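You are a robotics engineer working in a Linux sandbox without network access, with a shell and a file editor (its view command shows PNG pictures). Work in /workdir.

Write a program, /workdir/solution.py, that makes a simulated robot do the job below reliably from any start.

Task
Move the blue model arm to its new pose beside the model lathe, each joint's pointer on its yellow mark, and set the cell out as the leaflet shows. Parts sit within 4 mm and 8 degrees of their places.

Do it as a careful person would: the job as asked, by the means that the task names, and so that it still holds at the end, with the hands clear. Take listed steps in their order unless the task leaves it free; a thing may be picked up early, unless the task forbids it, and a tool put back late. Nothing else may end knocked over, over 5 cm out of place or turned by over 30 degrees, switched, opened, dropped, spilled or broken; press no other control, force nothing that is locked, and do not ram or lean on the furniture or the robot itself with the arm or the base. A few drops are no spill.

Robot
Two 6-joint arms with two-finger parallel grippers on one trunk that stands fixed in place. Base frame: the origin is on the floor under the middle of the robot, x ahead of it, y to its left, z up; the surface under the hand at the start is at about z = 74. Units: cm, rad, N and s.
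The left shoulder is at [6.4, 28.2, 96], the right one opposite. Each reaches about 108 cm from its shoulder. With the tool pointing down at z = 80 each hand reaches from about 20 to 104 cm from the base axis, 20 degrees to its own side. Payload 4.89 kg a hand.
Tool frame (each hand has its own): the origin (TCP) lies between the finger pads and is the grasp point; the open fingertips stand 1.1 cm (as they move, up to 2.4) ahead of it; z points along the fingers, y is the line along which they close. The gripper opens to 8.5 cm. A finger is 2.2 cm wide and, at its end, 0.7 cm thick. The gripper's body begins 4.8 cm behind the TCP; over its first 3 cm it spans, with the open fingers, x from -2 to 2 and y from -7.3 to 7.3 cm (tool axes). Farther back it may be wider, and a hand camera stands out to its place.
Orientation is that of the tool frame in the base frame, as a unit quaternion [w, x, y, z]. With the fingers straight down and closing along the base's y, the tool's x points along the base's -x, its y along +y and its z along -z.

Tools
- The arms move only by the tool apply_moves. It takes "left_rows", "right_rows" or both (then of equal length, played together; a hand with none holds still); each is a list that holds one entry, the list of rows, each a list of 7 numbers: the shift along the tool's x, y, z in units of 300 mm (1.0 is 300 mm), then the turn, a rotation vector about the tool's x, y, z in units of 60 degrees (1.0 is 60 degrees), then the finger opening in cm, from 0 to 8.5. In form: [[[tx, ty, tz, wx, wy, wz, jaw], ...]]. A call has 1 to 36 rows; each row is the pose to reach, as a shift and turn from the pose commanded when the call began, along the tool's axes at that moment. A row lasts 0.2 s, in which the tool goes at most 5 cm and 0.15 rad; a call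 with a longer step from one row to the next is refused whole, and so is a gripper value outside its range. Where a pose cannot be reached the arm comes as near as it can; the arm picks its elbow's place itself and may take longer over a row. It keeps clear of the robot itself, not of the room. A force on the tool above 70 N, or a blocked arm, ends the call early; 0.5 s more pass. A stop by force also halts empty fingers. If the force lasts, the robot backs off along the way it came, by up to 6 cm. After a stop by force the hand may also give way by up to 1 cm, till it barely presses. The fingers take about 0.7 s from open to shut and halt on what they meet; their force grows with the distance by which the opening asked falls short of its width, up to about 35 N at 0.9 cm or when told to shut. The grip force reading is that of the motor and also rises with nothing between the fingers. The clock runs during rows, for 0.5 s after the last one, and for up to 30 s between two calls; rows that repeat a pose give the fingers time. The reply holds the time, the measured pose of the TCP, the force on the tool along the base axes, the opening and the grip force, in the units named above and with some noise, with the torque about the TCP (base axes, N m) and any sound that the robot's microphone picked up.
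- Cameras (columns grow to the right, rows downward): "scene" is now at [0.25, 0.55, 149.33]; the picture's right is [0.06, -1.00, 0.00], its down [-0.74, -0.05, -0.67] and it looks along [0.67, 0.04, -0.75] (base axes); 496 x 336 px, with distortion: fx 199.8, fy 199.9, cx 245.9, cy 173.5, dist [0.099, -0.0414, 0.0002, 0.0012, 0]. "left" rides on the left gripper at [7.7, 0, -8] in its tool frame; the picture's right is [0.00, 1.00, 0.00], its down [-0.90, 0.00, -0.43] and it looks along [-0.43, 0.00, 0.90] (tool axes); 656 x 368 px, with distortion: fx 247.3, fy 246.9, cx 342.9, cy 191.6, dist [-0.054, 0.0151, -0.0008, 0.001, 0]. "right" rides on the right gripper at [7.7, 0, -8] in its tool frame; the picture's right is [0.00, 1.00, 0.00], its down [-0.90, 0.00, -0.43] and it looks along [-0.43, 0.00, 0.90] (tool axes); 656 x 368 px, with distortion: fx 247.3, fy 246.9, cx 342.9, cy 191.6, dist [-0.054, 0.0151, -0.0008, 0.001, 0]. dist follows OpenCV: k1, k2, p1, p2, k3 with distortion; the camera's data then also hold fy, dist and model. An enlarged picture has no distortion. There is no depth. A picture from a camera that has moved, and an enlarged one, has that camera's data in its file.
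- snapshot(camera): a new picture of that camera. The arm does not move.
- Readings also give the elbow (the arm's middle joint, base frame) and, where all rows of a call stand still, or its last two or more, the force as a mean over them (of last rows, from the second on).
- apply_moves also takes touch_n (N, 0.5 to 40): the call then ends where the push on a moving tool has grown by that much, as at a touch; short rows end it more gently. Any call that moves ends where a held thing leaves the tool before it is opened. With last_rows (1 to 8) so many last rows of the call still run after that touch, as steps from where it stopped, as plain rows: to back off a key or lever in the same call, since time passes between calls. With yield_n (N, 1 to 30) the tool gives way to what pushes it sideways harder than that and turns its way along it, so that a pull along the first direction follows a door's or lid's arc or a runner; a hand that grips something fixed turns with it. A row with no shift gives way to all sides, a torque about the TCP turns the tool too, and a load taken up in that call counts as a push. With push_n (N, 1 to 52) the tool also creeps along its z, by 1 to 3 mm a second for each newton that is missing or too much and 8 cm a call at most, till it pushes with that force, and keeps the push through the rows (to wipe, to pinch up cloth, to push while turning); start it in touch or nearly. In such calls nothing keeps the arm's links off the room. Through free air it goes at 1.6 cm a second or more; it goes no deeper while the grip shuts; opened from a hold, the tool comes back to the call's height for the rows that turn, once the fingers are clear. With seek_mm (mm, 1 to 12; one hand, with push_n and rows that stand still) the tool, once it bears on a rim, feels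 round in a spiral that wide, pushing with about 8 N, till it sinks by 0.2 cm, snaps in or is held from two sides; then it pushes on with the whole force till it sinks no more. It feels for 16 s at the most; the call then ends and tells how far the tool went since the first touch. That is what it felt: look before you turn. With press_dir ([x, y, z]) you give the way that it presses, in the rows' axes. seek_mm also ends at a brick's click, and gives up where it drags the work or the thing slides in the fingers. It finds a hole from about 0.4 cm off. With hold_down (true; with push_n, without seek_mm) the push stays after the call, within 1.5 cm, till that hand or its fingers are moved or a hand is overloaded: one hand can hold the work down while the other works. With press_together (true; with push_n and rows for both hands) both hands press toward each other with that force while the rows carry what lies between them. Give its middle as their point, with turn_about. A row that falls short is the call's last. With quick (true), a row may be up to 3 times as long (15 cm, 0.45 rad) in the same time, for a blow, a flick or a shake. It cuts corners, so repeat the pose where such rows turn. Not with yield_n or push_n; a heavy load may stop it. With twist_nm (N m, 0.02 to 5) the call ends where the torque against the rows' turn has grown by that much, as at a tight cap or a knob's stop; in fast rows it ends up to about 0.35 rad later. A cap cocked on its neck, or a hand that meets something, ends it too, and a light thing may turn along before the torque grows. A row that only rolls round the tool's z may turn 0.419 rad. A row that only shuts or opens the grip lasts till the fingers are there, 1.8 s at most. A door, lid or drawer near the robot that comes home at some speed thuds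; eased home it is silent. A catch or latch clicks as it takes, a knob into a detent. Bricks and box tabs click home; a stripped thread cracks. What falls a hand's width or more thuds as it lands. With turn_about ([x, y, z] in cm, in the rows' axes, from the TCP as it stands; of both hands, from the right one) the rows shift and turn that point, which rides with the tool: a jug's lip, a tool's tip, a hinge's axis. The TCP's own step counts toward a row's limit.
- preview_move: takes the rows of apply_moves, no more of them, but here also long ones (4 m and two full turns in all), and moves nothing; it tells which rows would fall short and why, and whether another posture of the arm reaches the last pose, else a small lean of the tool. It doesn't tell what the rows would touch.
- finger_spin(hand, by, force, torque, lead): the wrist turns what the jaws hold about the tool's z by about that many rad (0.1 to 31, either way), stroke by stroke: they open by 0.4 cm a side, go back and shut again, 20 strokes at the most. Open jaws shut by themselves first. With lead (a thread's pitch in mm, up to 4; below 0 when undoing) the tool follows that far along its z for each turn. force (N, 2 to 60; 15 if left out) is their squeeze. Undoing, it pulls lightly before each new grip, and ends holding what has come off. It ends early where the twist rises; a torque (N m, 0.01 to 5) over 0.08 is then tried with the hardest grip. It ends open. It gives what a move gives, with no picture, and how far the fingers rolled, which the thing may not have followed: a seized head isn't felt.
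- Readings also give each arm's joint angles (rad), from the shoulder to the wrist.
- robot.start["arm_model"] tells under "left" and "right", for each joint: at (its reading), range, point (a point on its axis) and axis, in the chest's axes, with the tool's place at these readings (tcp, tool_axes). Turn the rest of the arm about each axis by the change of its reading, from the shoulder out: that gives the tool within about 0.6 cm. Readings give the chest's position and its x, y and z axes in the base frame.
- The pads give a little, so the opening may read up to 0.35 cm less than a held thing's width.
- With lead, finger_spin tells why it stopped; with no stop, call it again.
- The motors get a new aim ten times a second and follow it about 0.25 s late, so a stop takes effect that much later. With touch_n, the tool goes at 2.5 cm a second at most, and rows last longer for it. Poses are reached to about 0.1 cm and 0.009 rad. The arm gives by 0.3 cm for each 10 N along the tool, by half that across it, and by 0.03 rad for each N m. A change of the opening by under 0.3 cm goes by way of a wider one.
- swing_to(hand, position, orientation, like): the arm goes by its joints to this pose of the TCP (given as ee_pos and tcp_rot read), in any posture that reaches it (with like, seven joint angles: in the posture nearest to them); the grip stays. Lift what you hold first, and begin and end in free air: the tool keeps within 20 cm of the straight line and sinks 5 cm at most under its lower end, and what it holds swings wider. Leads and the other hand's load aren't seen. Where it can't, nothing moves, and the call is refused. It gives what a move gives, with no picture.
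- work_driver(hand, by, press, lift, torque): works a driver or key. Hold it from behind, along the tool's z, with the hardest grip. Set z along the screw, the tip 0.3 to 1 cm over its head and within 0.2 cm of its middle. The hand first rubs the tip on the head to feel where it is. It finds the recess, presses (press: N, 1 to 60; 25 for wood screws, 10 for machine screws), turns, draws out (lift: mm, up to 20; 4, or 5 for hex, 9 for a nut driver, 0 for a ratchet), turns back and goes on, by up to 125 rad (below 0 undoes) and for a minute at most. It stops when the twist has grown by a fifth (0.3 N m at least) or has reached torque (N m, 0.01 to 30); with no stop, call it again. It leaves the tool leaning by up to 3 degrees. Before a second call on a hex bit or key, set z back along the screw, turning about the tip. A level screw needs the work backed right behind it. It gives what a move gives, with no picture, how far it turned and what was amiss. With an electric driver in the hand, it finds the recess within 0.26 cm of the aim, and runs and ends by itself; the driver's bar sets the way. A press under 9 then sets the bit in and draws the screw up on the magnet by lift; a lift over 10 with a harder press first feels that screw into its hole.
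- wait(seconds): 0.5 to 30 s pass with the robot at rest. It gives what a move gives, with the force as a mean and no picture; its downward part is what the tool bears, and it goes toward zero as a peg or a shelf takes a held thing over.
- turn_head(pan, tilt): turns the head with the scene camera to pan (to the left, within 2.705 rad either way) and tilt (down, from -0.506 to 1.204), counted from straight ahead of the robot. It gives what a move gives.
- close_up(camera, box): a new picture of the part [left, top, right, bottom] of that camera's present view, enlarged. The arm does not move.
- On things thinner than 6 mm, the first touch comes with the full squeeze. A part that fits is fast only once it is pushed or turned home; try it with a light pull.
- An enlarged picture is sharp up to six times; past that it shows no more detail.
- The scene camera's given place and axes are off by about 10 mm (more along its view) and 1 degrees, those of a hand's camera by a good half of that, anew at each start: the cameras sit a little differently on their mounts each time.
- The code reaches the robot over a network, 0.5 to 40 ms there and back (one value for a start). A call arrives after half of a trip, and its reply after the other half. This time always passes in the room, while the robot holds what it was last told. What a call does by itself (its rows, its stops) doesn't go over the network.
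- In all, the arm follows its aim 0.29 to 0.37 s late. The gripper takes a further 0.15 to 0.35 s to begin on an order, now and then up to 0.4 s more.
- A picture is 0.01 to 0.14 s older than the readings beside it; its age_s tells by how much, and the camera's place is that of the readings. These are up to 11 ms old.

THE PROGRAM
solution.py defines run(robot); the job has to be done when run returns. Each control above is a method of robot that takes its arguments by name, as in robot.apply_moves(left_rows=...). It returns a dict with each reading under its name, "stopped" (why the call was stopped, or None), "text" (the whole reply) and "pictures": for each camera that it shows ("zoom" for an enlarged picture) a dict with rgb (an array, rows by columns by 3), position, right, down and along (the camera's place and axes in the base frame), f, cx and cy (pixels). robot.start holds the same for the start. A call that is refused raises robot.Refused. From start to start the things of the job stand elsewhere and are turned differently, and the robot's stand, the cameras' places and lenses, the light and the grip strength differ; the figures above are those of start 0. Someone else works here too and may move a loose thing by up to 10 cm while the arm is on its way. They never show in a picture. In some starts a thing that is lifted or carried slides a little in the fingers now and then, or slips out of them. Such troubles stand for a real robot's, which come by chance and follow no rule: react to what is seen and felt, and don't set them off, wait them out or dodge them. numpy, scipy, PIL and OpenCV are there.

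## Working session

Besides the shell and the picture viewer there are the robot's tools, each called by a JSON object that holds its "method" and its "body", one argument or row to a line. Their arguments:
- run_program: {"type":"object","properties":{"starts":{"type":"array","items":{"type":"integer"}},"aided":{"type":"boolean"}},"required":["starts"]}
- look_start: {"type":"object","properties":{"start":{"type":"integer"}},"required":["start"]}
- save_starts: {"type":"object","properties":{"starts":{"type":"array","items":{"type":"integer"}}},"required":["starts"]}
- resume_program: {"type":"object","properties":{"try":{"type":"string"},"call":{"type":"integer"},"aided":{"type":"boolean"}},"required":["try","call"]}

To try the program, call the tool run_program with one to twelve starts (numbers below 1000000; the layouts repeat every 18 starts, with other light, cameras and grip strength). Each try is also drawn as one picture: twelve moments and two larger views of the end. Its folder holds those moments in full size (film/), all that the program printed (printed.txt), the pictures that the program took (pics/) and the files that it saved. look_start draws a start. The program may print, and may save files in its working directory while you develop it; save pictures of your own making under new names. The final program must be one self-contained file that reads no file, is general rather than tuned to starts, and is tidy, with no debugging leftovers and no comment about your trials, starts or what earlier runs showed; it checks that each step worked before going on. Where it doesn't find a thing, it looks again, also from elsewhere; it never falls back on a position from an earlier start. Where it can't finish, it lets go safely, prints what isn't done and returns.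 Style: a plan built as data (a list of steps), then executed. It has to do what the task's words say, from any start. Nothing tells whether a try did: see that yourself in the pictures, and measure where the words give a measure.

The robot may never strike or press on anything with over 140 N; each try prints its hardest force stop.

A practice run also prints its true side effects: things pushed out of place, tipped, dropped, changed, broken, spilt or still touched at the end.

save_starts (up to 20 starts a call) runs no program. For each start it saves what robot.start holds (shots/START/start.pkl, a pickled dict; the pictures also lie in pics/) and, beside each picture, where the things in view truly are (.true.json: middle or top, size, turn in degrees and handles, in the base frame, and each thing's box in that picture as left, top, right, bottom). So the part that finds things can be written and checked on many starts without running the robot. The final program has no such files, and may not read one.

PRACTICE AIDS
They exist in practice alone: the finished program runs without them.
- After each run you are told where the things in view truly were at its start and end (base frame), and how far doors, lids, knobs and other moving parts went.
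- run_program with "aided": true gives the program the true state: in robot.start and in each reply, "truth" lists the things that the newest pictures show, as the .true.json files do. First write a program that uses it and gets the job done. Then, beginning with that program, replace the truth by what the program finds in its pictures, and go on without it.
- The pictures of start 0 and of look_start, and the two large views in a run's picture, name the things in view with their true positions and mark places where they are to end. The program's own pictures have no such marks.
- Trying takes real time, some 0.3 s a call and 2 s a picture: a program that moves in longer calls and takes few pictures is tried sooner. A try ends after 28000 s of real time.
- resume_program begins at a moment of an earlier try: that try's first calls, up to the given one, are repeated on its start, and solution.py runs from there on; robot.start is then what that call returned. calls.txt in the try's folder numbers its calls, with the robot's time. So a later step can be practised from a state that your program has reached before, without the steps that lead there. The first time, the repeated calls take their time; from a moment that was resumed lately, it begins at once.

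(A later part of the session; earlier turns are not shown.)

```bash
cd /workdir; ls; wc -l dev/*.py; cat build.sh; cat dev/tail.py
```

```text
__pycache__
build.sh
dev
pics
runs
shots
solution.py
start0
    73 dev/fitcore.py
   100 dev/load.py
    15 dev/mont.py
   100 dev/p1_geometry.py
   115 dev/p2_solids.py
   186 dev/p3_models.py
   175 dev/p4_robot.py
   225 dev/p5_vision.py
   150 dev/p6_finding.py
   161 dev/p7_cell.py
   176 dev/p8_watch.py
   408 dev/p9_job.py
    13 dev/rect.py
    23 dev/tail.py
    40 dev/x1.py
    18 dev/x2.py
    35 dev/x2lib.py
     9 dev/x3.py
    70 dev/xlib.py
     4 dev/zm.py
  2096 total
#!/bin/bash
# ./build.sh [extra dev files]  -> solution.py
cd /workdir; cat dev/p[0-9]_*.py "$@" > solution.py; python3 -m py_compile solution.py && wc -l solution.py

# ================= dev harness (not part of the final program)
import pickle as _pickle, time as _time, traceback as _tb
_LOG = open("log.txt", "w"); _REC = open("rec.pkl", "wb"); _T0 = _time.time()
def log(*a): print(*a, file=_LOG, flush=True)
class _Spy:
    def __init__(s, robot):
        s._r = robot; s.start = robot.start; s.Refused = robot.Refused; s.n = 0; s.truth = {}
        _pickle.dump(("start", {}, dict(robot.start)), _REC)
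    def __getattr__(s, name):
        f = getattr(s._r, name)
        def call(**kw):
            r = f(**kw); s.n += 1; _pickle.dump((name, kw, dict(r)), _REC); _REC.flush()
            return r
        return call
_run = run
def run(robot):
    np.set_printoptions(suppress=True, linewidth=220, precision=2)
    spy = _Spy(robot); globals()["SPY"] = spy
    try: _run(spy)
    except Exception:
        log(_tb.format_exc()); raise
    finally: log("real", round(_time.time() - _T0), "cpu", round(_time.process_time()))
```

```bash
cd /workdir; cat dev/p1_*.py dev/p2_*.py dev/p3_*.py
```

```text
"""Set out the model cell as its leaflet shows.

Lengths are in cm, angles in degrees, and poses are 4 x 4 matrices.  A part's
own frame has its origin under the middle of its foot and its front toward -y.
"""
import itertools
from dataclasses import dataclass, field, replace
from functools import cached_property

import cv2
import numpy as np
from scipy import ndimage
from scipy.spatial.distance import cdist
from scipy.spatial.transform import Rotation


class Trouble(Exception):
    """A step did not work; the message says what was seen or felt."""


# ---------------------------------------------------------------- poses

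def shift(x=0.0, y=0.0, z=0.0):
    pose = np.eye(4)
    pose[:3, 3] = x, y, z
    return pose


def turn(axis, degrees):
    i, j = {"x": (1, 2), "y": (2, 0), "z": (0, 1)}[axis]
    c, s = np.cos(np.radians(degrees)), np.sin(np.radians(degrees))
    pose = np.eye(4)
    pose[i, i], pose[i, j], pose[j, i], pose[j, j] = c, -s, s, c
    return pose


def tool_down(yaw):
    """The tool with its fingers straight down; at yaw 0 its camera is on the -x side."""
    return turn("z", yaw) @ np.diag([-1.0, 1, -1, 1])


def nudge(step):
    """The pose of a shift (three numbers) and a rotation vector (three more)."""
    pose = shift(*step[:3])
    pose[:3, :3] = cv2.Rodrigues(np.radians(np.asarray(step[3:6], float)))[0]
    return pose


def step_of(pose):
    """The reverse of nudge."""
    return np.r_[pose[:3, 3], Rotation.from_matrix(pose[:3, :3]).as_rotvec(degrees=True)]


def inverse(pose):
    back = np.eye(4)
    back[:3, :3] = pose[:3, :3].T
    back[:3, 3] = -pose[:3, :3].T @ pose[:3, 3]
    return back


def carry(pose, points):
    """Points of a frame, or of each of many frames, in the frame that it stands in."""
    return np.asarray(points, float) @ pose[..., :3, :3].swapaxes(-1, -2) + pose[..., None, :3, 3]


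def apart(one, other):
    """The distance and the angle between two poses."""
    step = step_of(inverse(one) @ other)
    return norm(step[:3]), norm(step[3:])


def heading(pose):
    return np.degrees(np.arctan2(pose[1, 0], pose[0, 0]))


def lean(pose):
    return np.degrees(np.arccos(np.clip(pose[2, 2], -1, 1)))


def wrap(degrees):
    return (degrees + 180.0) % 360.0 - 180.0


def norm(vectors):
    return np.sqrt(dot(vectors, vectors))


def dot(one, other):
    return np.einsum("...i,...i", one, other)


def spread(low, high, pitch):
    """The middles of equal pieces, about pitch long, between low and high."""
    count = max(1, int(round(abs(high - low) / pitch)))
    return low + (high - low) * (np.arange(count) + 0.5) / count


def grid(*ticks):
    return np.stack(np.meshgrid(*ticks, indexing="ij"), -1).reshape(-1, len(ticks))


# ---------------------------------------------------------------- solids

@dataclass(eq=False)
class Solid:
    """A box, or a cylinder round its own z, on one link of a thing."""
    colour: str
    pose: np.ndarray
    half: np.ndarray
    round: bool
    link: int = 0
    sharp: bool = True      # whether its edges show in pictures where they are modelled
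    taper: tuple = (0, 0)   # by what part a box's x and y shrink from its middle to its top

    def edges(self, eye, pitch):
        """Points on the edges and on the outline seen from eye, and points a little further on."""
        marks = []
        if self.round:
            radius, _, half = self.half
            for a, z in grid(spread(0, 2 * np.pi, min(pitch / radius, 0.6)), [-half, half]):
                marks.append([radius * np.cos(a), radius * np.sin(a), z, -np.sin(a), np.cos(a), 0])
            x, y, _ = carry(inverse(self.pose), [eye])[0]
            if np.hypot(x, y) > 1.5 * radius:
                sides = np.arctan2(y, x) + np.arccos(radius / np.hypot(x, y)) * np.array([-1, 1])
                for a, z in grid(sides, spread(-half, half, pitch)):
                    marks.append([radius * np.cos(a), radius * np.sin(a), z, 0, 0, 1])
        else:
            for axis in np.flatnonzero(self.half > 0.2):
                along = spread(0.1 - self.half[axis], self.half[axis] - 0.1, pitch)
                sides = [along if i == axis else [-h, h] for i, h in enumerate(self.half)]
                marks += [[*point, *np.eye(3)[axis]] for point in grid(*sides)]
        marks = np.array(marks)
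        pairs = np.stack([marks[:, :3], marks[:, :3] + 0.01 * marks[:, 3:]], 1)
        pairs[..., :2] *= 1 - pairs[..., 2:] / self.half[2] * self.taper
        return carry(self.pose, pairs)

    def skin(self, pitch):
        """Points all over the surface."""
        points = grid(*[np.linspace(-h, h, int(np.ceil(2 * h / pitch)) + 1) for h in self.half])
        points = points[(np.abs(points) >= self.half - 1e-9).any(1)]
        if self.round:
            flat = points[:, :2]
            flat *= (np.abs(flat).max(1) / np.maximum(norm(flat), 1e-9))[:, None]
        return carry(self.pose, points)


def bounds(span):
    """A span is a pair of bounds, or a width about zero."""
    return (-span / 2, span / 2) if np.isscalar(span) else span


def box(colour, xs, ys, zs, frame=np.eye(4), **more):
    low, high = np.array([bounds(xs), bounds(ys), bounds(zs)], float).T
    return Solid(colour, frame @ shift(*(low + high) / 2), (high - low) / 2, False, **more)


def rod(colour, radius, axis, span, at=(0, 0, 0), **more):
    low, high = bounds(span)
    onto = {"x": turn("y", 90), "y": turn("x", -90), "z": np.eye(4)}[axis]
    pose = shift(*at) @ onto @ shift(z=(low + high) / 2)
    return Solid(colour, pose, np.array([radius, radius, (high - low) / 2]), True, **more)


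class Body:
    """Solids, each standing where its link does."""

    def __init__(self, solids, links):
        poses = np.array([links[solid.link] @ solid.pose for solid in solids])
        self.back = np.linalg.inv(poses)
        self.half = np.array([solid.half for solid in solids])[:, None]
        self.round = np.array([solid.round for solid in solids])[:, None]
        self.taper = np.array([solid.taper for solid in solids])[:, None]
        reach = (np.abs(poses[:, :3, :3]) @ self.half.swapaxes(1, 2))[..., 0]
        self.low, self.high = (poses[:, :3, 3] - reach).min(0), (poses[:, :3, 3] + reach).max(0)
        self.middle, self.radius = (self.low + self.high) / 2, norm(self.high - self.low) / 2

    def clearance(self, centres, radii, enough):
        """The least distance from any of the balls to the body, up to enough."""
        near = norm(centres - np.clip(centres, self.low, self.high)) - radii < enough
        if not near.any():
            return enough
        local = carry(self.back, centres[near])
        out = np.abs(local) - self.half
        out[..., 0] = np.where(self.round, norm(local[..., :2]) - self.half[..., 0], out[..., 0])
        out[..., 1] = np.where(self.round, out[..., 0].clip(max=0), out[..., 1])
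        distance = norm(out.clip(min=0)) + out.max(-1).clip(max=0)
        return min(enough, (distance - radii[near]).min())

    def entries(self, eye, points, swell=0.0):
        """For each solid, the part of the way from eye to each point at which it is met; else inf."""
        origin = carry(self.back, [eye])
        way = carry(self.back, points) - origin + 1e-9
        half = self.half.copy()
        half[..., :2] *= 1 - self.taper
        half = np.maximum(half + swell, 1e-3)
        one, other = (-half - origin) / way, (half - origin) / way
        first, last = np.minimum(one, other), np.maximum(one, other)
        a, b = dot(way[..., :2], way[..., :2]), dot(way[..., :2], origin[..., :2])
        square = b * b - a * (dot(origin[..., :2], origin[..., :2]) - half[..., 0] ** 2)
        root = np.sqrt(square.clip(min=0))
        first = np.maximum(first.max(-1), np.where(self.round, (-b - root) / a, -np.inf))
        last = np.minimum(last.min(-1), np.where(self.round, (-b + root) / a, np.inf))
        return np.where((first < last) & (last > 0), first, np.inf)

    def reached(self, eye, points, swell=0.0):
        """The part of the way from eye to each point at which the body is met; else inf."""
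        rays, middle = points - eye, self.middle - eye
        near = dot(middle, middle) - (rays @ middle) ** 2 / dot(rays, rays) < (self.radius + 0.5) ** 2
        parts = np.full(len(points), np.inf)
        parts[near] = self.entries(eye, points[near], swell).min(0)
        return parts

    def hides(self, eye, points, swell):
        return self.reached(eye, points, swell) < 1


# ---------------------------------------------------------------- the things of the cell

JOINTS = ("turret", "shoulder", "elbow", "wrist")
DETENT = 15.0
FOLDED = (0, -30, 60, 15)   # the joint angles from which a search for the model arm sets out
DIALS = ((2.42, 0, 2.2), (0, 1.54, 1.72), (1.42, 1.33, 0), (1.1, 1.0, 0))    # what each pointer points at, on its link
PEG_HEIGHT = 1.1


def arm_links(angles):
    """The poses of the model arm's five links in the frame of its base."""
    turret = turn("z", angles[0])
    upper = turret @ shift(z=6.0) @ turn("y", angles[1])
    fore = upper @ shift(z=10.5) @ turn("y", angles[2])
    hand = fore @ shift(x=9.5) @ turn("y", angles[3])
    return np.array([np.eye(4), turret, upper, fore, hand])


@dataclass(eq=False)
class Grasp:
    tool: np.ndarray        # the tool's pose on the link
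    width: float
    opening: float
    link: int = 0
    merit: float = 0.0      # how many cm of clearance it is worth over the other grasps


@dataclass(eq=False)
class Sign:
    """A mark that tells how a thing is turned: a point on it, one beside it, and how their tones differ."""
    on: tuple
    beside: tuple
    differs: np.ndarray
    link: int = 0


BRIGHTER, DARKER = np.array([1.1, 1.1, 1.1]), np.array([-2.5, -2.5, -2.5])
REDDER = np.array([3.0, 0, -3.0])


@dataclass(eq=False)
class Model:
    name: str
    solids: list
    foot: tuple = (0, 0)    # its size in x and y
    places: tuple = ()      # where it belongs on the board
    signs: list = field(default_factory=list)
    grasps: list = field(default_factory=list)
    alike: int = 1          # in how many turns about z its outline is much the same
    same: int = 1           # in how many it is quite the same


@dataclass(eq=False, frozen=True)
class Thing:
    model: Model
    pose: np.ndarray
    angles: tuple = FOLDED

    @cached_property
    def links(self):
        return self.pose @ arm_links(self.angles)

    @cached_property
    def body(self):
        return Body(self.model.solids, self.links)

    def skin(self, pitch):
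        return np.vstack([carry(self.links[s.link], s.skin(pitch)) for s in self.model.solids])

    def varied(self, step):
        """The thing after a shift (three numbers), a turn (three) and a move of its joints (four)."""
        return replace(self, pose=self.pose @ nudge(step), angles=self.angles + step[6:10])

    def freedom(self, slack):
        """How far it may be off in each of those ten ways; only the model arm has joints."""
        slack = slack if self.model.solids[-1].link else slack[:6]
        return np.r_[slack, np.zeros(10 - len(slack))]

    def tool(self, grasp):
        return self.links[grasp.link] @ grasp.tool


def top_grasps(height, width, opening, yaws, along=(0,), tilts=(0,), merit=0.0):
    """Grasps from above, also off the middle and leaning about the line of closing."""
    return [Grasp(shift(z=height) @ turn("z", yaw) @ shift(x=x) @ turn("y", tilt) @ tool_down(0),
                  width, opening, merit=merit - abs(x) / 3 - abs(tilt) / 30)
            for yaw in yaws for x in along for tilt in tilts]


def limb_grasps(link, point, tilts, width, opening):
    """Grasps across a link of the model arm; the first of the tilts is the best."""
    return [Grasp(shift(*point) @ turn("y", tilt) @ tool_down(yaw), width, opening, link,
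                  merit=-abs(tilt - tilts[0]) / 40)
            for tilt in tilts for yaw in (180, 0)]


PLINTH = Model("plinth", [
    box("dark", 5.6, 5.6, (0, 2.2)),
], (5.6, 5.6), [(7.5, -8.5, 0)], [Sign((0, -2.52, 2.2), (x, -2.4, 2.2), BRIGHTER) for x in (-1, 1)],
    top_grasps(2.3, 5.6, 7.6, (0, 90, 180, 270), tilts=(0, -15, 15)), alike=4)

ARM = Model("arm", [
    rod("blue", 2.8, "z", (0, 2.2)),
    rod("blue", 1.95, "z", (2.2, 3.2), link=1),
    box("blue", 2.4, 2.65, (3.2, 6), link=1, sharp=False),
    rod("blue", 2.1, "y", 3.0, link=2),
    rod("dark", 1.28, "y", 3.6, link=2),
    box("blue", 2.2, 2.0, (0, 10.5), link=2, taper=(0.135, 0)),
    rod("blue", 1.78, "y", 2.6, link=3),
    rod("dark", 0.98, "y", 3.2, link=3),
    box("blue", 1.58, 1.6, (0, 9.5), turn("y", 90), link=3, taper=(0.175, 0)),
    box("light", (-3.6, 0), 1.4, 1.85, link=3),
    rod("blue", 1.4, "y", 1.9, link=4),
    rod("dark", 0.66, "y", 2.5, link=4),
    rod("blue", 0.65, "x", (0, 2.7), link=4),
    rod("dark", 0.78, "x", (2.7, 3.9), link=4),
    rod("grey", 1.08, "x", (3.9, 4.3), link=4),
], (5.6, 5.6), [(7.5, -8.5, 2.2)], [Sign((0, -2.8, 0.85), (x, -2.62, 0.85), REDDER) for x in (-1, 1)],
    limb_grasps(2, (0, 0, 5.2), (52, 42, 62, -10, -30), 2.0, 4.2)
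    + [Grasp(turn("z", yaw) @ shift(0, -0.9, 2.5) @ turn("x", tilt) @ tool_down(270), 5.6, 7.2, merit=-1.0)
       for yaw in range(0, 360, 10) for tilt in (45, 55, 62)])
BASE_GRASPS = [Grasp(turn("z", yaw) @ shift(0, -0.9, 2.1) @ turn("x", tilt) @ tool_down(90), 5.6, 8.0,
                     merit=-abs(yaw + 30) / 20) for yaw, tilt in ((-30, 57), (-42, 56), (-15, 60), (0, 60))]
FOREARM_GRASPS = limb_grasps(3, (6.0, 0, 0.9), (-25, -35, -15, -45, -55), 1.6, 4.0)
HAND_GRASPS = [replace(grasp, tool=grasp.tool @ shift(z=-1))
               for grasp in limb_grasps(4, (3.5, 0, 0), (-20, -5, -35, 10, 25), 2.1, 4.0)]

STATION = Model("station", [
    box("light", 4.8, 6.4, (0, 5.84)),
    box("grey", 5.0, 6.6, (5.84, 6.0)),
    box("grey", 3.8, (-3.22, -3.2), (0.9, 4.2), sharp=False),
    box("dark", (-1.16, 0.18), 5.16, (6.0, 6.38)),
    rod("light", 0.88, "z", (6.0, 6.28), (1.3, 1.23, 0)),
    box("yellow", (1.43, 1.7), (-3.1, -1.6), (6.0, 7.8)),
], (4.8, 6.4), [(15, -2.5, 0)], [Sign((x, -2.35, 7.2), (1.3, -0.6, 6.0), REDDER) for x in (1.43, 1.7)],
    top_grasps(5.2, 5.0, 7.0, (90, 270), tilts=(0, -20, 20))
    + top_grasps(5.2, 6.6, 8.5, (0, 180), tilts=(0, -20, 20), merit=-0.5), alike=2)

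DRILL = Model("drill", [
    box("grey", 5.4, 10, (0, 16.5)),
    box("dark", (-2.72, -2.7), 8.6, (7.6, 12.5), sharp=False),
    box("light", (-2.72, -2.7), 9.2, (1.3, 5.8), sharp=False),
], (5.4, 10), [(16.5, 8.8, 0)],
    [Sign((-0.2, -5, 10.2), (-0.2, -5, 14), REDDER), Sign((-2.72, 0, 11.6), (-2.72, 0, 14.5), DARKER / 2)],
    top_grasps(14.3, 5.4, 7.6, (90, 270), tilts=(0, -15, 15)), alike=2)

MAGAZINE = Model("magazine", [
    box("dark", 4, 4, (0, 1.2)),
    rod("grey", 0.87, "z", (1.2, 5.8)),
    *[rod("grey", 0.18, "z", (1.2, 7), (x, y, 0)) for x in (-0.89, 0.89) for y in (-0.89, 0.89)],
], (4, 4), [(-2, -10.5, 0)],
    [Sign((0, y, 1.2), (x, 1.2 * y, 1.2), DARKER) for y in (-1.25, 1.25) for x in (-0.8, 0.8)],
    top_grasps(5.2, 2.1, 4.4, (0, 90, 180, 270), tilts=(0, -20, 20)), alike=4, same=2)

FENCE = Model("fence", [
    box("yellow", 2.2, 10, (0, 0.95)),
    box("yellow", 0.6, 10, (8.4, 10)),
    box("yellow", 0.6, (-5, -4.44), (0.95, 8.4)),
    box("yellow", 0.6, (4.44, 5), (0.95, 8.4)),
], (2.2, 10), [(20.5, -8, 0), (-19.37, -8, 0)],
    grasps=top_grasps(9.8, 0.6, 3.0, (90, 270), along=(0, -2, 2), tilts=(0, -20, 20)), alike=2, same=2)

PARTS = {"drill": DRILL, "arm": ARM, "first fence": FENCE, "second fence": FENCE,      # the biggest first
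         "station": STATION, "plinth": PLINTH, "magazine": MAGAZINE}
FLAT_ON_BOARD = (PLINTH, STATION, DRILL, MAGAZINE, FENCE)

# What is fixed stands in the board's frame, whose origin is the middle of its top.
BOARD = Model("board", [box("board", 44, 30, (-1.2, 0))])
BOARD_HEIGHT = 75.2
PARKED, PARKED_RADIUS = (-10.5, -8), 3.03
TALLEST = 19.0
TABLE = Model("table", [box("table", 130, (-22, 50), (-4, -1.2))])
PEGS = Model("pegs", [box("grey", 0.8, 0.75 * model.foot[1], (0, PEG_HEIGHT), shift(*place))
                      for model in FLAT_ON_BOARD for place in model.places])
LATHE = Model("lathe", [
    box("light", (-19, 10), (5.4, 14.6), (0, 6.8)),
    box("light", (-19, -8.6), (5.3, 14.6), (6.8, 14.3)),
    box("light", (0.5, 10), (5.3, 14.6), (6.8, 14.3)),
    box("grey", (-8.6, 0.5), (8.5, 14.8), (6.8, 14.2)),
])
LEAFLET = Model("leaflet", [
    box("table", 46, (20, 44), (-1.2, 9.8)),
    box("light", 42, (0, 1), (0, 33), shift(0, 22, 9.8) @ turn("x", -36)),
])
```

```bash
cd /workdir; cat dev/p4_*.py dev/p5_*.py
```

```text
# ---------------------------------------------------------------- the robot's arms

SIDES = {"left": 1, "right": -1}
SHOULDER = np.array([6.0, 42.0, 96.0])
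UPPER_ARM, FOREARM, WRIST_ASIDE, WRIST_AHEAD, WRIST_TO_TCP = 42.5, 39.2, 13.4, 10.0, 24.2
JOINT_RANGES = np.array([[-170, -95, 18, -66, 20, -175], [170, 112, 164, 273, 160, 175]])
ROWS_PER_CALL, REST_ROWS = 36, 3
FREE, CARRYING, GENTLE = (3.8, 7.8), (2.6, 6.0), (1.0, 3.5)   # cm and degrees per row at the most


def posture(side, tools):
    """For each tool pose the six joint angles, and the places of the joints along the arm."""
    mirror = np.array([1, SIDES[side], 1])
    x, z = tools[:, :3, 0] * mirror, tools[:, :3, 2] * mirror
    wrist = tools[:, :3, 3] * mirror - WRIST_TO_TCP * z - SHOULDER
    pan = np.arctan2(wrist[:, 1], wrist[:, 0]) + np.arcsin((WRIST_ASIDE / norm(wrist[:, :2])).clip(max=1))
    ahead = np.c_[np.cos(pan), np.sin(pan), 0 * pan]
    aside = np.c_[-np.sin(pan), np.cos(pan), 0 * pan]
    axis = np.cross(z, aside)
    axis /= norm(axis)[:, None]
    end = wrist - WRIST_AHEAD * axis + WRIST_ASIDE * aside
    bend = np.arccos(((dot(end, end) - UPPER_ARM ** 2 - FOREARM ** 2) / (2 * UPPER_ARM * FOREARM)).clip(-1, 1))
    lift = (np.arctan2(dot(end, ahead), end[:, 2])
            - np.arctan2(FOREARM * np.sin(bend), UPPER_ARM + FOREARM * np.cos(bend)))
    elbow = UPPER_ARM * (np.sin(lift)[:, None] * ahead + np.cos(lift)[:, None] * [0, 0, 1])
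    angles = np.c_[-pan, lift, bend, lift + bend + np.pi / 2 - np.arctan2(dot(axis, ahead), axis[:, 2]),
                   np.arccos(-dot(z, aside)), np.arctan2(dot(np.cross(axis, x), z), -dot(axis, x))]
    inward = WRIST_ASIDE * aside
    joints = np.stack([-inward, elbow - inward, elbow, end, end - inward, wrist], 1)
    return np.degrees(angles), (joints + SHOULDER) * mirror


def ease(side, tools):
    """How many degrees the joints keep from their ends on a way; below zero if it cannot be gone."""
    angles = posture(side, tools)[0]
    if np.abs(np.diff(angles[:, 5])).max(initial=0) > 180:
        return -180.0
    return min((angles - JOINT_RANGES[0]).min(), (JOINT_RANGES[1] - angles).min())


def gripper_balls(gap):
    """Balls (x, y, z, radius) that enclose the gripper, in the tool's frame."""
    tip = 5.715 * np.sqrt(1 - (0.655 - (8.5 - gap) / 11.43) ** 2) - 3.22
    finger = [(x, gap / 2 + 0.55, tip - z, 0.6) for x in (-0.55, 0.55) for z in (0.55, 1.6, 2.7)]
    finger += [(0, gap / 2 + 1.25, tip - 4.0, 1.25), (0, gap / 3 + 3.0, -4.7, 1.6),
               (0, gap / 6 + 4.3, -7.5, 1.9), (0, 1.8, -6.8, 2.0)]
    rest = [(0, 0, z, 3.9) for z in (-11, -14.5, -18, -21)]
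    rest += [(-4.4, 0, -10.2, 2.7), (8.6, 0, -10, 2.4), (5.5, 0, -12.5, 2.2)]
    return np.array(finger + [(x, -y, z, r) for x, y, z, r in finger] + rest)


def arm_balls(side, tools, gap):
    """The middles of balls that enclose a whole arm at each of the tool poses, and their radii."""
    joints = posture(side, tools)[1]
    gripper = gripper_balls(gap)
    middles, radii = [carry(tools, gripper[:, :3])], list(gripper[:, 3])
    for i, (count, radius) in enumerate([(7, 6.8), (2, 7.0), (7, 5.5), (3, 5.6), (2, 5.4)]):
        parts = np.linspace(0, 1, count + 1)[1:, None]
        middles.append(joints[:, i, None] + parts * (joints[:, i + 1] - joints[:, i])[:, None])
        radii += [radius] * count
    return np.concatenate(middles, 1), np.array(radii)


def straight(side, start, end):
    """The way between two tool poses, turning as the wrist can: poses for the parts of it gone."""
    tools = np.array([start, end])
    angles = posture(side, tools)[0]
    swing = np.cross([0, 0, -1], tools[:, :3, 2])
    swing *= (np.arccos(-tools[:, 2, 2].clip(-1, 1)) / np.maximum(norm(swing), 1e-9))[:, None]
    upright = Rotation.from_rotvec(-swing).as_matrix() @ tools[:, :3, :3]
    about = SIDES[side] * (angles[:, 5] - angles[:, 0])
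    yaw = about + wrap(np.degrees(np.arctan2(-upright[:, 0, 1], upright[:, 1, 1])) - about)
    ends = np.c_[tools[:, :3, 3], swing, np.radians(yaw)]

    def way(parts):
        at = ends[0] + np.outer(parts, ends[1] - ends[0])
        poses = np.tile(np.eye(4), (len(at), 1, 1))
        poses[:, :3, :3] = (Rotation.from_rotvec(at[:, 3:6]) * Rotation.from_rotvec(at[:, 6:] * [0, 0, 1])).as_matrix()
        poses[:, :3, 3] = at[:, :3]
        return poses @ tool_down(0)
    return way


def extent(way):
    """The length and the turn that a way would have if it went at its greatest rates throughout."""
    poses = way(np.linspace(0, 1, 9))
    cosines = ((poses[:-1, :3, :3] * poses[1:, :3, :3]).sum((1, 2)) - 1) / 2
    return 8 * np.array([norm(np.diff(poses[:, :3, 3], axis=0)).max(), np.degrees(np.arccos(cosines.clip(-1, 1))).max()])


def stations(way):
    """Poses along a way, close enough together to check it by."""
    return way(np.linspace(0, 1, 2 + int((extent(way) / (1.2, 5.0)).max())))


class Link:
    """The line to the robot; it keeps the newest readings."""

    def __init__(self, robot):
        self.robot = robot
        self.readings = dict(robot.start)

    def call(self, control, **arguments):
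        try:
            reply = getattr(self.robot, control)(**arguments)
        except self.robot.Refused as refusal:
            raise Trouble(f"{control} was refused: {refusal}") from None
        self.readings.update(reply)
        return reply


class Hand:
    """One of the robot's hands.  Rows count from the commanded pose, which aim keeps track of."""

    def __init__(self, link, side):
        self.link, self.side = link, side
        self.aim = self.pose
        self.opening = min(self.gap, 8.5)
        self.holds = self.grasp = None      # the name of the part that it grips, and how
        self.load = None                    # the pose in the tool's frame of the part that it carries
        self.way_out = None                 # where it draws back to from a part that it is closing in on

    @property
    def pose(self):
        w, x, y, z = self.link.readings[self.side + "_tcp_rot"]
        pose = shift(*self.link.readings[self.side + "_ee_pos"])
        pose[:3, :3] = Rotation.from_quat([x, y, z, w]).as_matrix()
        return pose

    @property
    def gap(self):
        return self.link.readings[self.side + "_finger_gap"]

    @property
    def force(self):
        return np.array(self.link.readings[self.side + "_force"], float)

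    def balls(self):
        middles, radii = arm_balls(self.side, self.pose[None], self.gap)
        return middles[0], radii

    def send(self, poses, **options):
        """Run one row for each pose; tell whether all of them ran."""
        back = inverse(self.aim)
        rows = [[*(step_of(back @ pose) / np.repeat([30, 60], 3)).tolist(), float(self.opening)] for pose in poses]
        stopped = self.link.call("apply_moves", **{self.side + "_rows": [rows]}, **options)["stopped"]
        distance, angle = apart(poses[-1], self.pose)
        if stopped or "push_n" in options or distance > 1.5 or angle > 5:
            self.aim = self.pose
            return not stopped and "push_n" in options
        self.aim = poses[-1]
        if norm(self.force) < 8 and self.opening > 0:
            self.aim = self.aim @ nudge(0.15 * step_of(inverse(self.aim) @ self.pose))
        return True

    def glide(self, way, pace, settle=True, **options):
        """Go along a way, starting and stopping softly; tell whether its end was reached."""
        size = extent(way)
        count = int(np.ceil(1.5 * (size / pace).max())) + 1
        if count > ROWS_PER_CALL - REST_ROWS or size[1] > 170:
            return (self.glide(lambda parts: way(parts / 2), pace, False, **options)
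                    and self.glide(lambda parts: way(0.5 + parts / 2), pace, settle, **options))
        parts = np.r_[np.arange(1, count + 1) / count, np.ones(REST_ROWS if settle else 0)]
        return self.send(way(parts * parts * (3 - 2 * parts)), **options)

    def go(self, *poses, pace=GENTLE, **options):
        for pose in poses:
            if not self.glide(straight(self.side, self.aim, pose), pace, pose is poses[-1], **options):
                raise Trouble(f"the {self.side} hand was stopped on its way")

    def set_fingers(self, opening):
        self.opening = opening
        self.send([self.aim] * 6)


# ---------------------------------------------------------------- pictures

LATTICE, FAR = 3, 200.0     # the pitch in pixels of the rays cast through a picture, and their depth


def pose_of_picture(picture):
    pose = shift(*picture["position"])
    axes = np.column_stack([picture["right"], picture["down"], picture["along"]])
    pose[:3, :3] = Rotation.from_matrix(axes).as_matrix()
    return pose


def sample(image, pixels):
    """The image's values at pixels given in an array of rows by columns by 2."""
    return cv2.remap(image, pixels.astype(np.float32), None, cv2.INTER_LINEAR, borderMode=cv2.BORDER_REPLICATE)


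def in_sight(eye, points, balls, others):
    """Which of the points have neither one of the balls nor one of the other things between them and the eye."""
    middles, radii = balls[0] - eye, balls[1]
    outside = norm(middles) > radii + 1
    middles, radii, rays = middles[outside], radii[outside], points - eye
    along, length = rays @ middles.T, dot(rays, rays)[:, None]
    nearest = (along / length).clip(0, 1)
    free = (dot(middles, middles) - 2 * nearest * along + nearest ** 2 * length > radii ** 2).all(1)
    for other in others:
        free[free] = ~other.body.hides(eye, points[free], 0.15)
    return free


class Camera:
    """A camera, with what is learnt of it: how it truly sits on its mount, and how it sees the board's grey."""

    def __init__(self, link, name, hand=None):
        picture = link.robot.start["pictures"][name]
        self.link, self.name, self.hand = link, name, hand
        self.focal, self.centre = picture["f"], np.array([picture["cx"], picture["cy"]])
        self.size = np.array(picture["rgb"].shape[1::-1])
        self.seat = (inverse(hand.pose) if hand else np.eye(4)) @ pose_of_picture(picture)
        self.mount = np.eye(4)
        self.white = np.zeros(3)

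    @property
    def pose(self):
        return (self.hand.pose if self.hand else np.eye(4)) @ self.seat @ self.mount

    def viewpoint(self, target, azimuth, elevation, distance):
        """The tool pose from which the camera sees the target clear of the fingers."""
        sight = shift(*target) @ turn("z", azimuth + 90) @ turn("x", 90 + elevation) @ shift(z=-distance)
        return sight @ turn("x", -10) @ inverse(self.seat @ self.mount)

    def shoot(self, points, balls):
        """An enlarged picture of the points, or None if they are out of view."""
        seen = carry(inverse(self.pose), points)
        pixels = self.focal * seen[:, :2] / np.maximum(seen[:, 2:], 1) + self.centre
        low, high = pixels.min(0).clip(0, self.size), pixels.max(0).clip(0, self.size)
        if (high - low).min() < 4:
            return None
        half = np.clip(0.52 * (high - low), self.size[1] / 10, self.size / 2)
        middle = np.clip((low + high) / 2, half, self.size - half)
        frame = np.round(np.r_[middle - half, middle + half]).astype(int).tolist()
        return View(self, self.link.call("close_up", camera=self.name, box=frame)["pictures"]["zoom"], balls)


class View:
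    """A picture without distortion, and the balls that enclosed the robot when it was taken."""

    def __init__(self, camera, picture, balls):
        self.camera, self.balls = camera, balls
        self.given = pose_of_picture(picture)
        self.focal, self.centre = picture["f"], np.array([picture["cx"], picture["cy"]])
        self.size = np.array(picture["rgb"].shape[1::-1])
        self.tone = cv2.GaussianBlur(np.log(picture["rgb"].astype(np.float32) + 20), (0, 0), 0.6)

    @property
    def pose(self):
        return self.given @ self.camera.mount

    @property
    def eye(self):
        return self.pose[:3, 3]

    @cached_property
    def lattice(self):
        """The far ends of rays all over the picture, and which of them pass the robot."""
        pixels = grid(*[np.arange(0, size, LATTICE) for size in self.size[::-1]])[:, ::-1]
        ends = carry(self.pose, FAR * np.c_[(pixels - self.centre) / self.focal, np.ones(len(pixels))])
        return ends, self.shows(ends)

    def project(self, seen):
        """The pixels of points given in the camera's frame."""
        return self.focal * seen[..., :2] / np.maximum(seen[..., 2:], 1e-3) + self.centre

    def pixels(self, points):
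        return self.project(carry(inverse(self.pose), points))

    def shows(self, points, others=()):
        """Which of the points are in the picture, with neither the robot nor other things before them."""
        pixels = self.pixels(points)
        return ((pixels > 3) & (pixels < self.size - 4)).all(-1) & in_sight(self.eye, points, self.balls, others)

    def crossings(self, pixels, across, scale, reach, ink):
        """Where edges, or inked lines, cross each pixel's normal: three offsets in cm, and their strengths."""
        pitch = max(0.6 / np.median(scale), reach / 14)
        steps = int(np.ceil(reach / pitch)) + 3
        offsets = np.arange(-steps, steps + 1) * pitch
        line = pixels[:, None] + across[:, None] * np.outer(scale, offsets)[..., None]
        beside = (across[:, ::-1] * [-1, 1] * np.maximum(1.0, 0.05 * scale)[:, None])[:, None]
        profile = sum(sample(self.tone, line + k * beside) for k in range(-2, 3)) / 5
        if ink:
            grey, gap = profile.mean(2), min(max(2, round(0.1 / pitch)), steps - 2)
            rises = np.array([np.roll(grey, gap, 1), np.roll(grey, -gap, 1)]) - grey
            response = np.where(rises.min(0) > 0.01, rises.mean(0), 0)
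        else:
            gap = 2
            response = norm(sum(np.roll(profile, k, 1) / k for k in (-2, -1, 1, 2))) / 2.6
        before, after = np.roll(response, 1, 1), np.roll(response, -1, 1)
        peak = (response > before) & (response >= after) & (response > 0.025)
        peak[:, :gap + 1] = peak[:, -gap - 1:] = False
        exact = offsets + pitch * (after - before) / np.maximum(2 * (2 * response - before - after), 1e-6)
        best = np.argsort(-response * peak, 1)[:, :3]
        strength = np.take_along_axis(response * peak, best, 1)
        return np.take_along_axis(exact, best, 1), strength / (strength + (0.04 if ink else 0.1))


# ---------------------------------------------------------------- fitting models to pictures

def printed_lines():
    """Points on the outlines printed on the board, and points a little further on."""
    lines = []
    for model in FLAT_ON_BOARD:
        for place in model.places:
            outline = box("dark", model.foot[0] + 0.155, model.foot[1] + 0.155, 1e-3, shift(*place))
            lines.append(outline.edges(None, 0.3)[::2])
    angles = spread(0, 2 * np.pi, 0.1)[:, None] + [0, 0.003]
    lines.append(np.stack([np.cos(angles), np.sin(angles), 0 * angles], -1) * PARKED_RADIUS + [*PARKED, 0])
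    return np.vstack(lines)


def visible_marks(thing, view, others, ink):
    """The marks that the view should show, in the frames of their links, and those links."""
    if ink:
        sets = [(printed_lines(), 0)]
    else:
        pitch = np.clip(thing.body.radius / 16, 0.25, 0.8)
        sets = [(solid.edges(carry(inverse(thing.links[solid.link]), [view.eye])[0], pitch), solid.link)
                for solid in thing.model.solids if solid.sharp]
    marks = np.vstack([pairs for pairs, _ in sets])
    links = np.concatenate([np.full(len(pairs), link) for pairs, link in sets])
    points = carry(thing.links[links], marks)[:, 0]
    shown = view.shows(points, others) & ~thing.body.hides(view.eye, points, -0.03)
    return marks[shown], links[shown]


def fit(thing, views, others, slack, reaches, cameras=(), ink=False):
    """Move a thing till its edges lie on those in the views; also the mounts of the cameras named.

    slack tells how far off its shift (three numbers), its turn (three) and its joints (four) may be.
    The result is the thing and, for each view, the number of marks looked for and the number found.
    """
    slack = np.r_[thing.freedom(slack), np.tile([1.0] * 3 + [0.8] * 3, len(cameras))]
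    free = np.flatnonzero(slack)
    mounts = [camera.mount for camera in cameras]

    def posed(x):
        for i, camera in enumerate(cameras):
            camera.mount = mounts[i] @ nudge(x[10 + 6 * i:])
        return thing.varied(x)

    x = np.zeros(len(slack))
    for reach in reaches:
        trial = posed(x)
        sought = [visible_marks(trial, view, others, ink) for view in views]
        seen = []
        for step in [0, *np.eye(len(x))[free] * 1e-3]:
            links = posed(x + step).links
            seen.append([carry((inverse(view.pose) @ links)[on], marks) for view, (marks, on) in zip(views, sought)])
        found = []
        for i, view in enumerate(views):
            pixels = np.array([view.project(state[i]) for state in seen])
            distance, way = norm(seen[0][i][:, 0]), pixels[0, :, 1] - pixels[0, :, 0]
            clear = norm(way) * distance > 0.0025 * view.focal
            if clear.any():
                pixels, distance, way = pixels[:, clear, 0], distance[clear], way[clear]
                across, scale = way[:, ::-1] * [-1, 1] / norm(way)[:, None], view.focal / distance
                found.append((dot(pixels[1:] - pixels[0], across).T / scale[:, None] / 1e-3,
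                              *view.crossings(pixels[0], across, scale, reach, ink), distance, np.full(len(way), i)))
        if not found:
            return posed(x), np.zeros((len(views), 2))
        slopes, offsets, strengths, distance, owner = map(np.concatenate, zip(*found))
        step = np.zeros(len(free))
        for width in reach * np.geomspace(0.7, 0.2, 8):
            pull = strengths * np.exp(-0.5 * ((offsets - (slopes @ step)[:, None]) / width) ** 2)
            aim = dot(pull, offsets) / np.maximum(pull.sum(1), 1e-9)
            weight = pull.sum(1).clip(max=1) / (0.06 + 0.003 * distance) ** 2
            step = np.linalg.solve(slopes.T * weight @ slopes + np.diag(slack[free] ** -2),
                                   slopes.T @ (weight * aim) - x[free] / slack[free] ** 2)
        x[free] += step
    miss = np.abs(offsets - (slopes @ step)[:, None])
    met = ((miss < 0.05 + 0.001 * distance[:, None]) & (strengths > 0.25)).any(1)
    return posed(x), np.array([[(owner == i).sum(), met[owner == i].sum()] for i in range(len(views))])


def support(counts):
    """The part of the marks looked for that was found; too few marks count as not found."""
    return counts[:, 1].sum() / max(counts[:, 0].sum(), 40)


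def spot_board(view):
    """The board's rough pose: where a rectangle of its size is paler within than the brown table without."""
    rim = [([x, -15, 0], [0, 1, 0]) for x in spread(-20, 20, 3)]
    rim += [([22 * side, y, 0], [-side, 0, 0]) for side in (-1, 1) for y in spread(-14, 7, 3)]
    pairs = np.array([[np.add(point, np.multiply(inward, sign * depth)) for sign in (1, -1)]
                      for point, inward in rim for depth in (1, 2.5, 4)]).reshape(-1, 3)
    middles = grid(np.arange(45, 95), np.arange(-30, 31), [BOARD_HEIGHT])
    pale = view.tone @ np.float32([-1, 0, 1.6])
    best = (-np.inf, None)
    for yaw in range(-126, -53, 3):
        values = sample(pale, view.pixels(middles[:, None] + carry(turn("z", yaw), pairs)))
        contrast = (values[:, ::2] - values[:, 1::2]).clip(-0.4, 0.4).mean(1)
        if contrast.max() > best[0]:
            best = (contrast.max(), shift(*middles[contrast.argmax()]) @ turn("z", yaw))
    return best[1]
```

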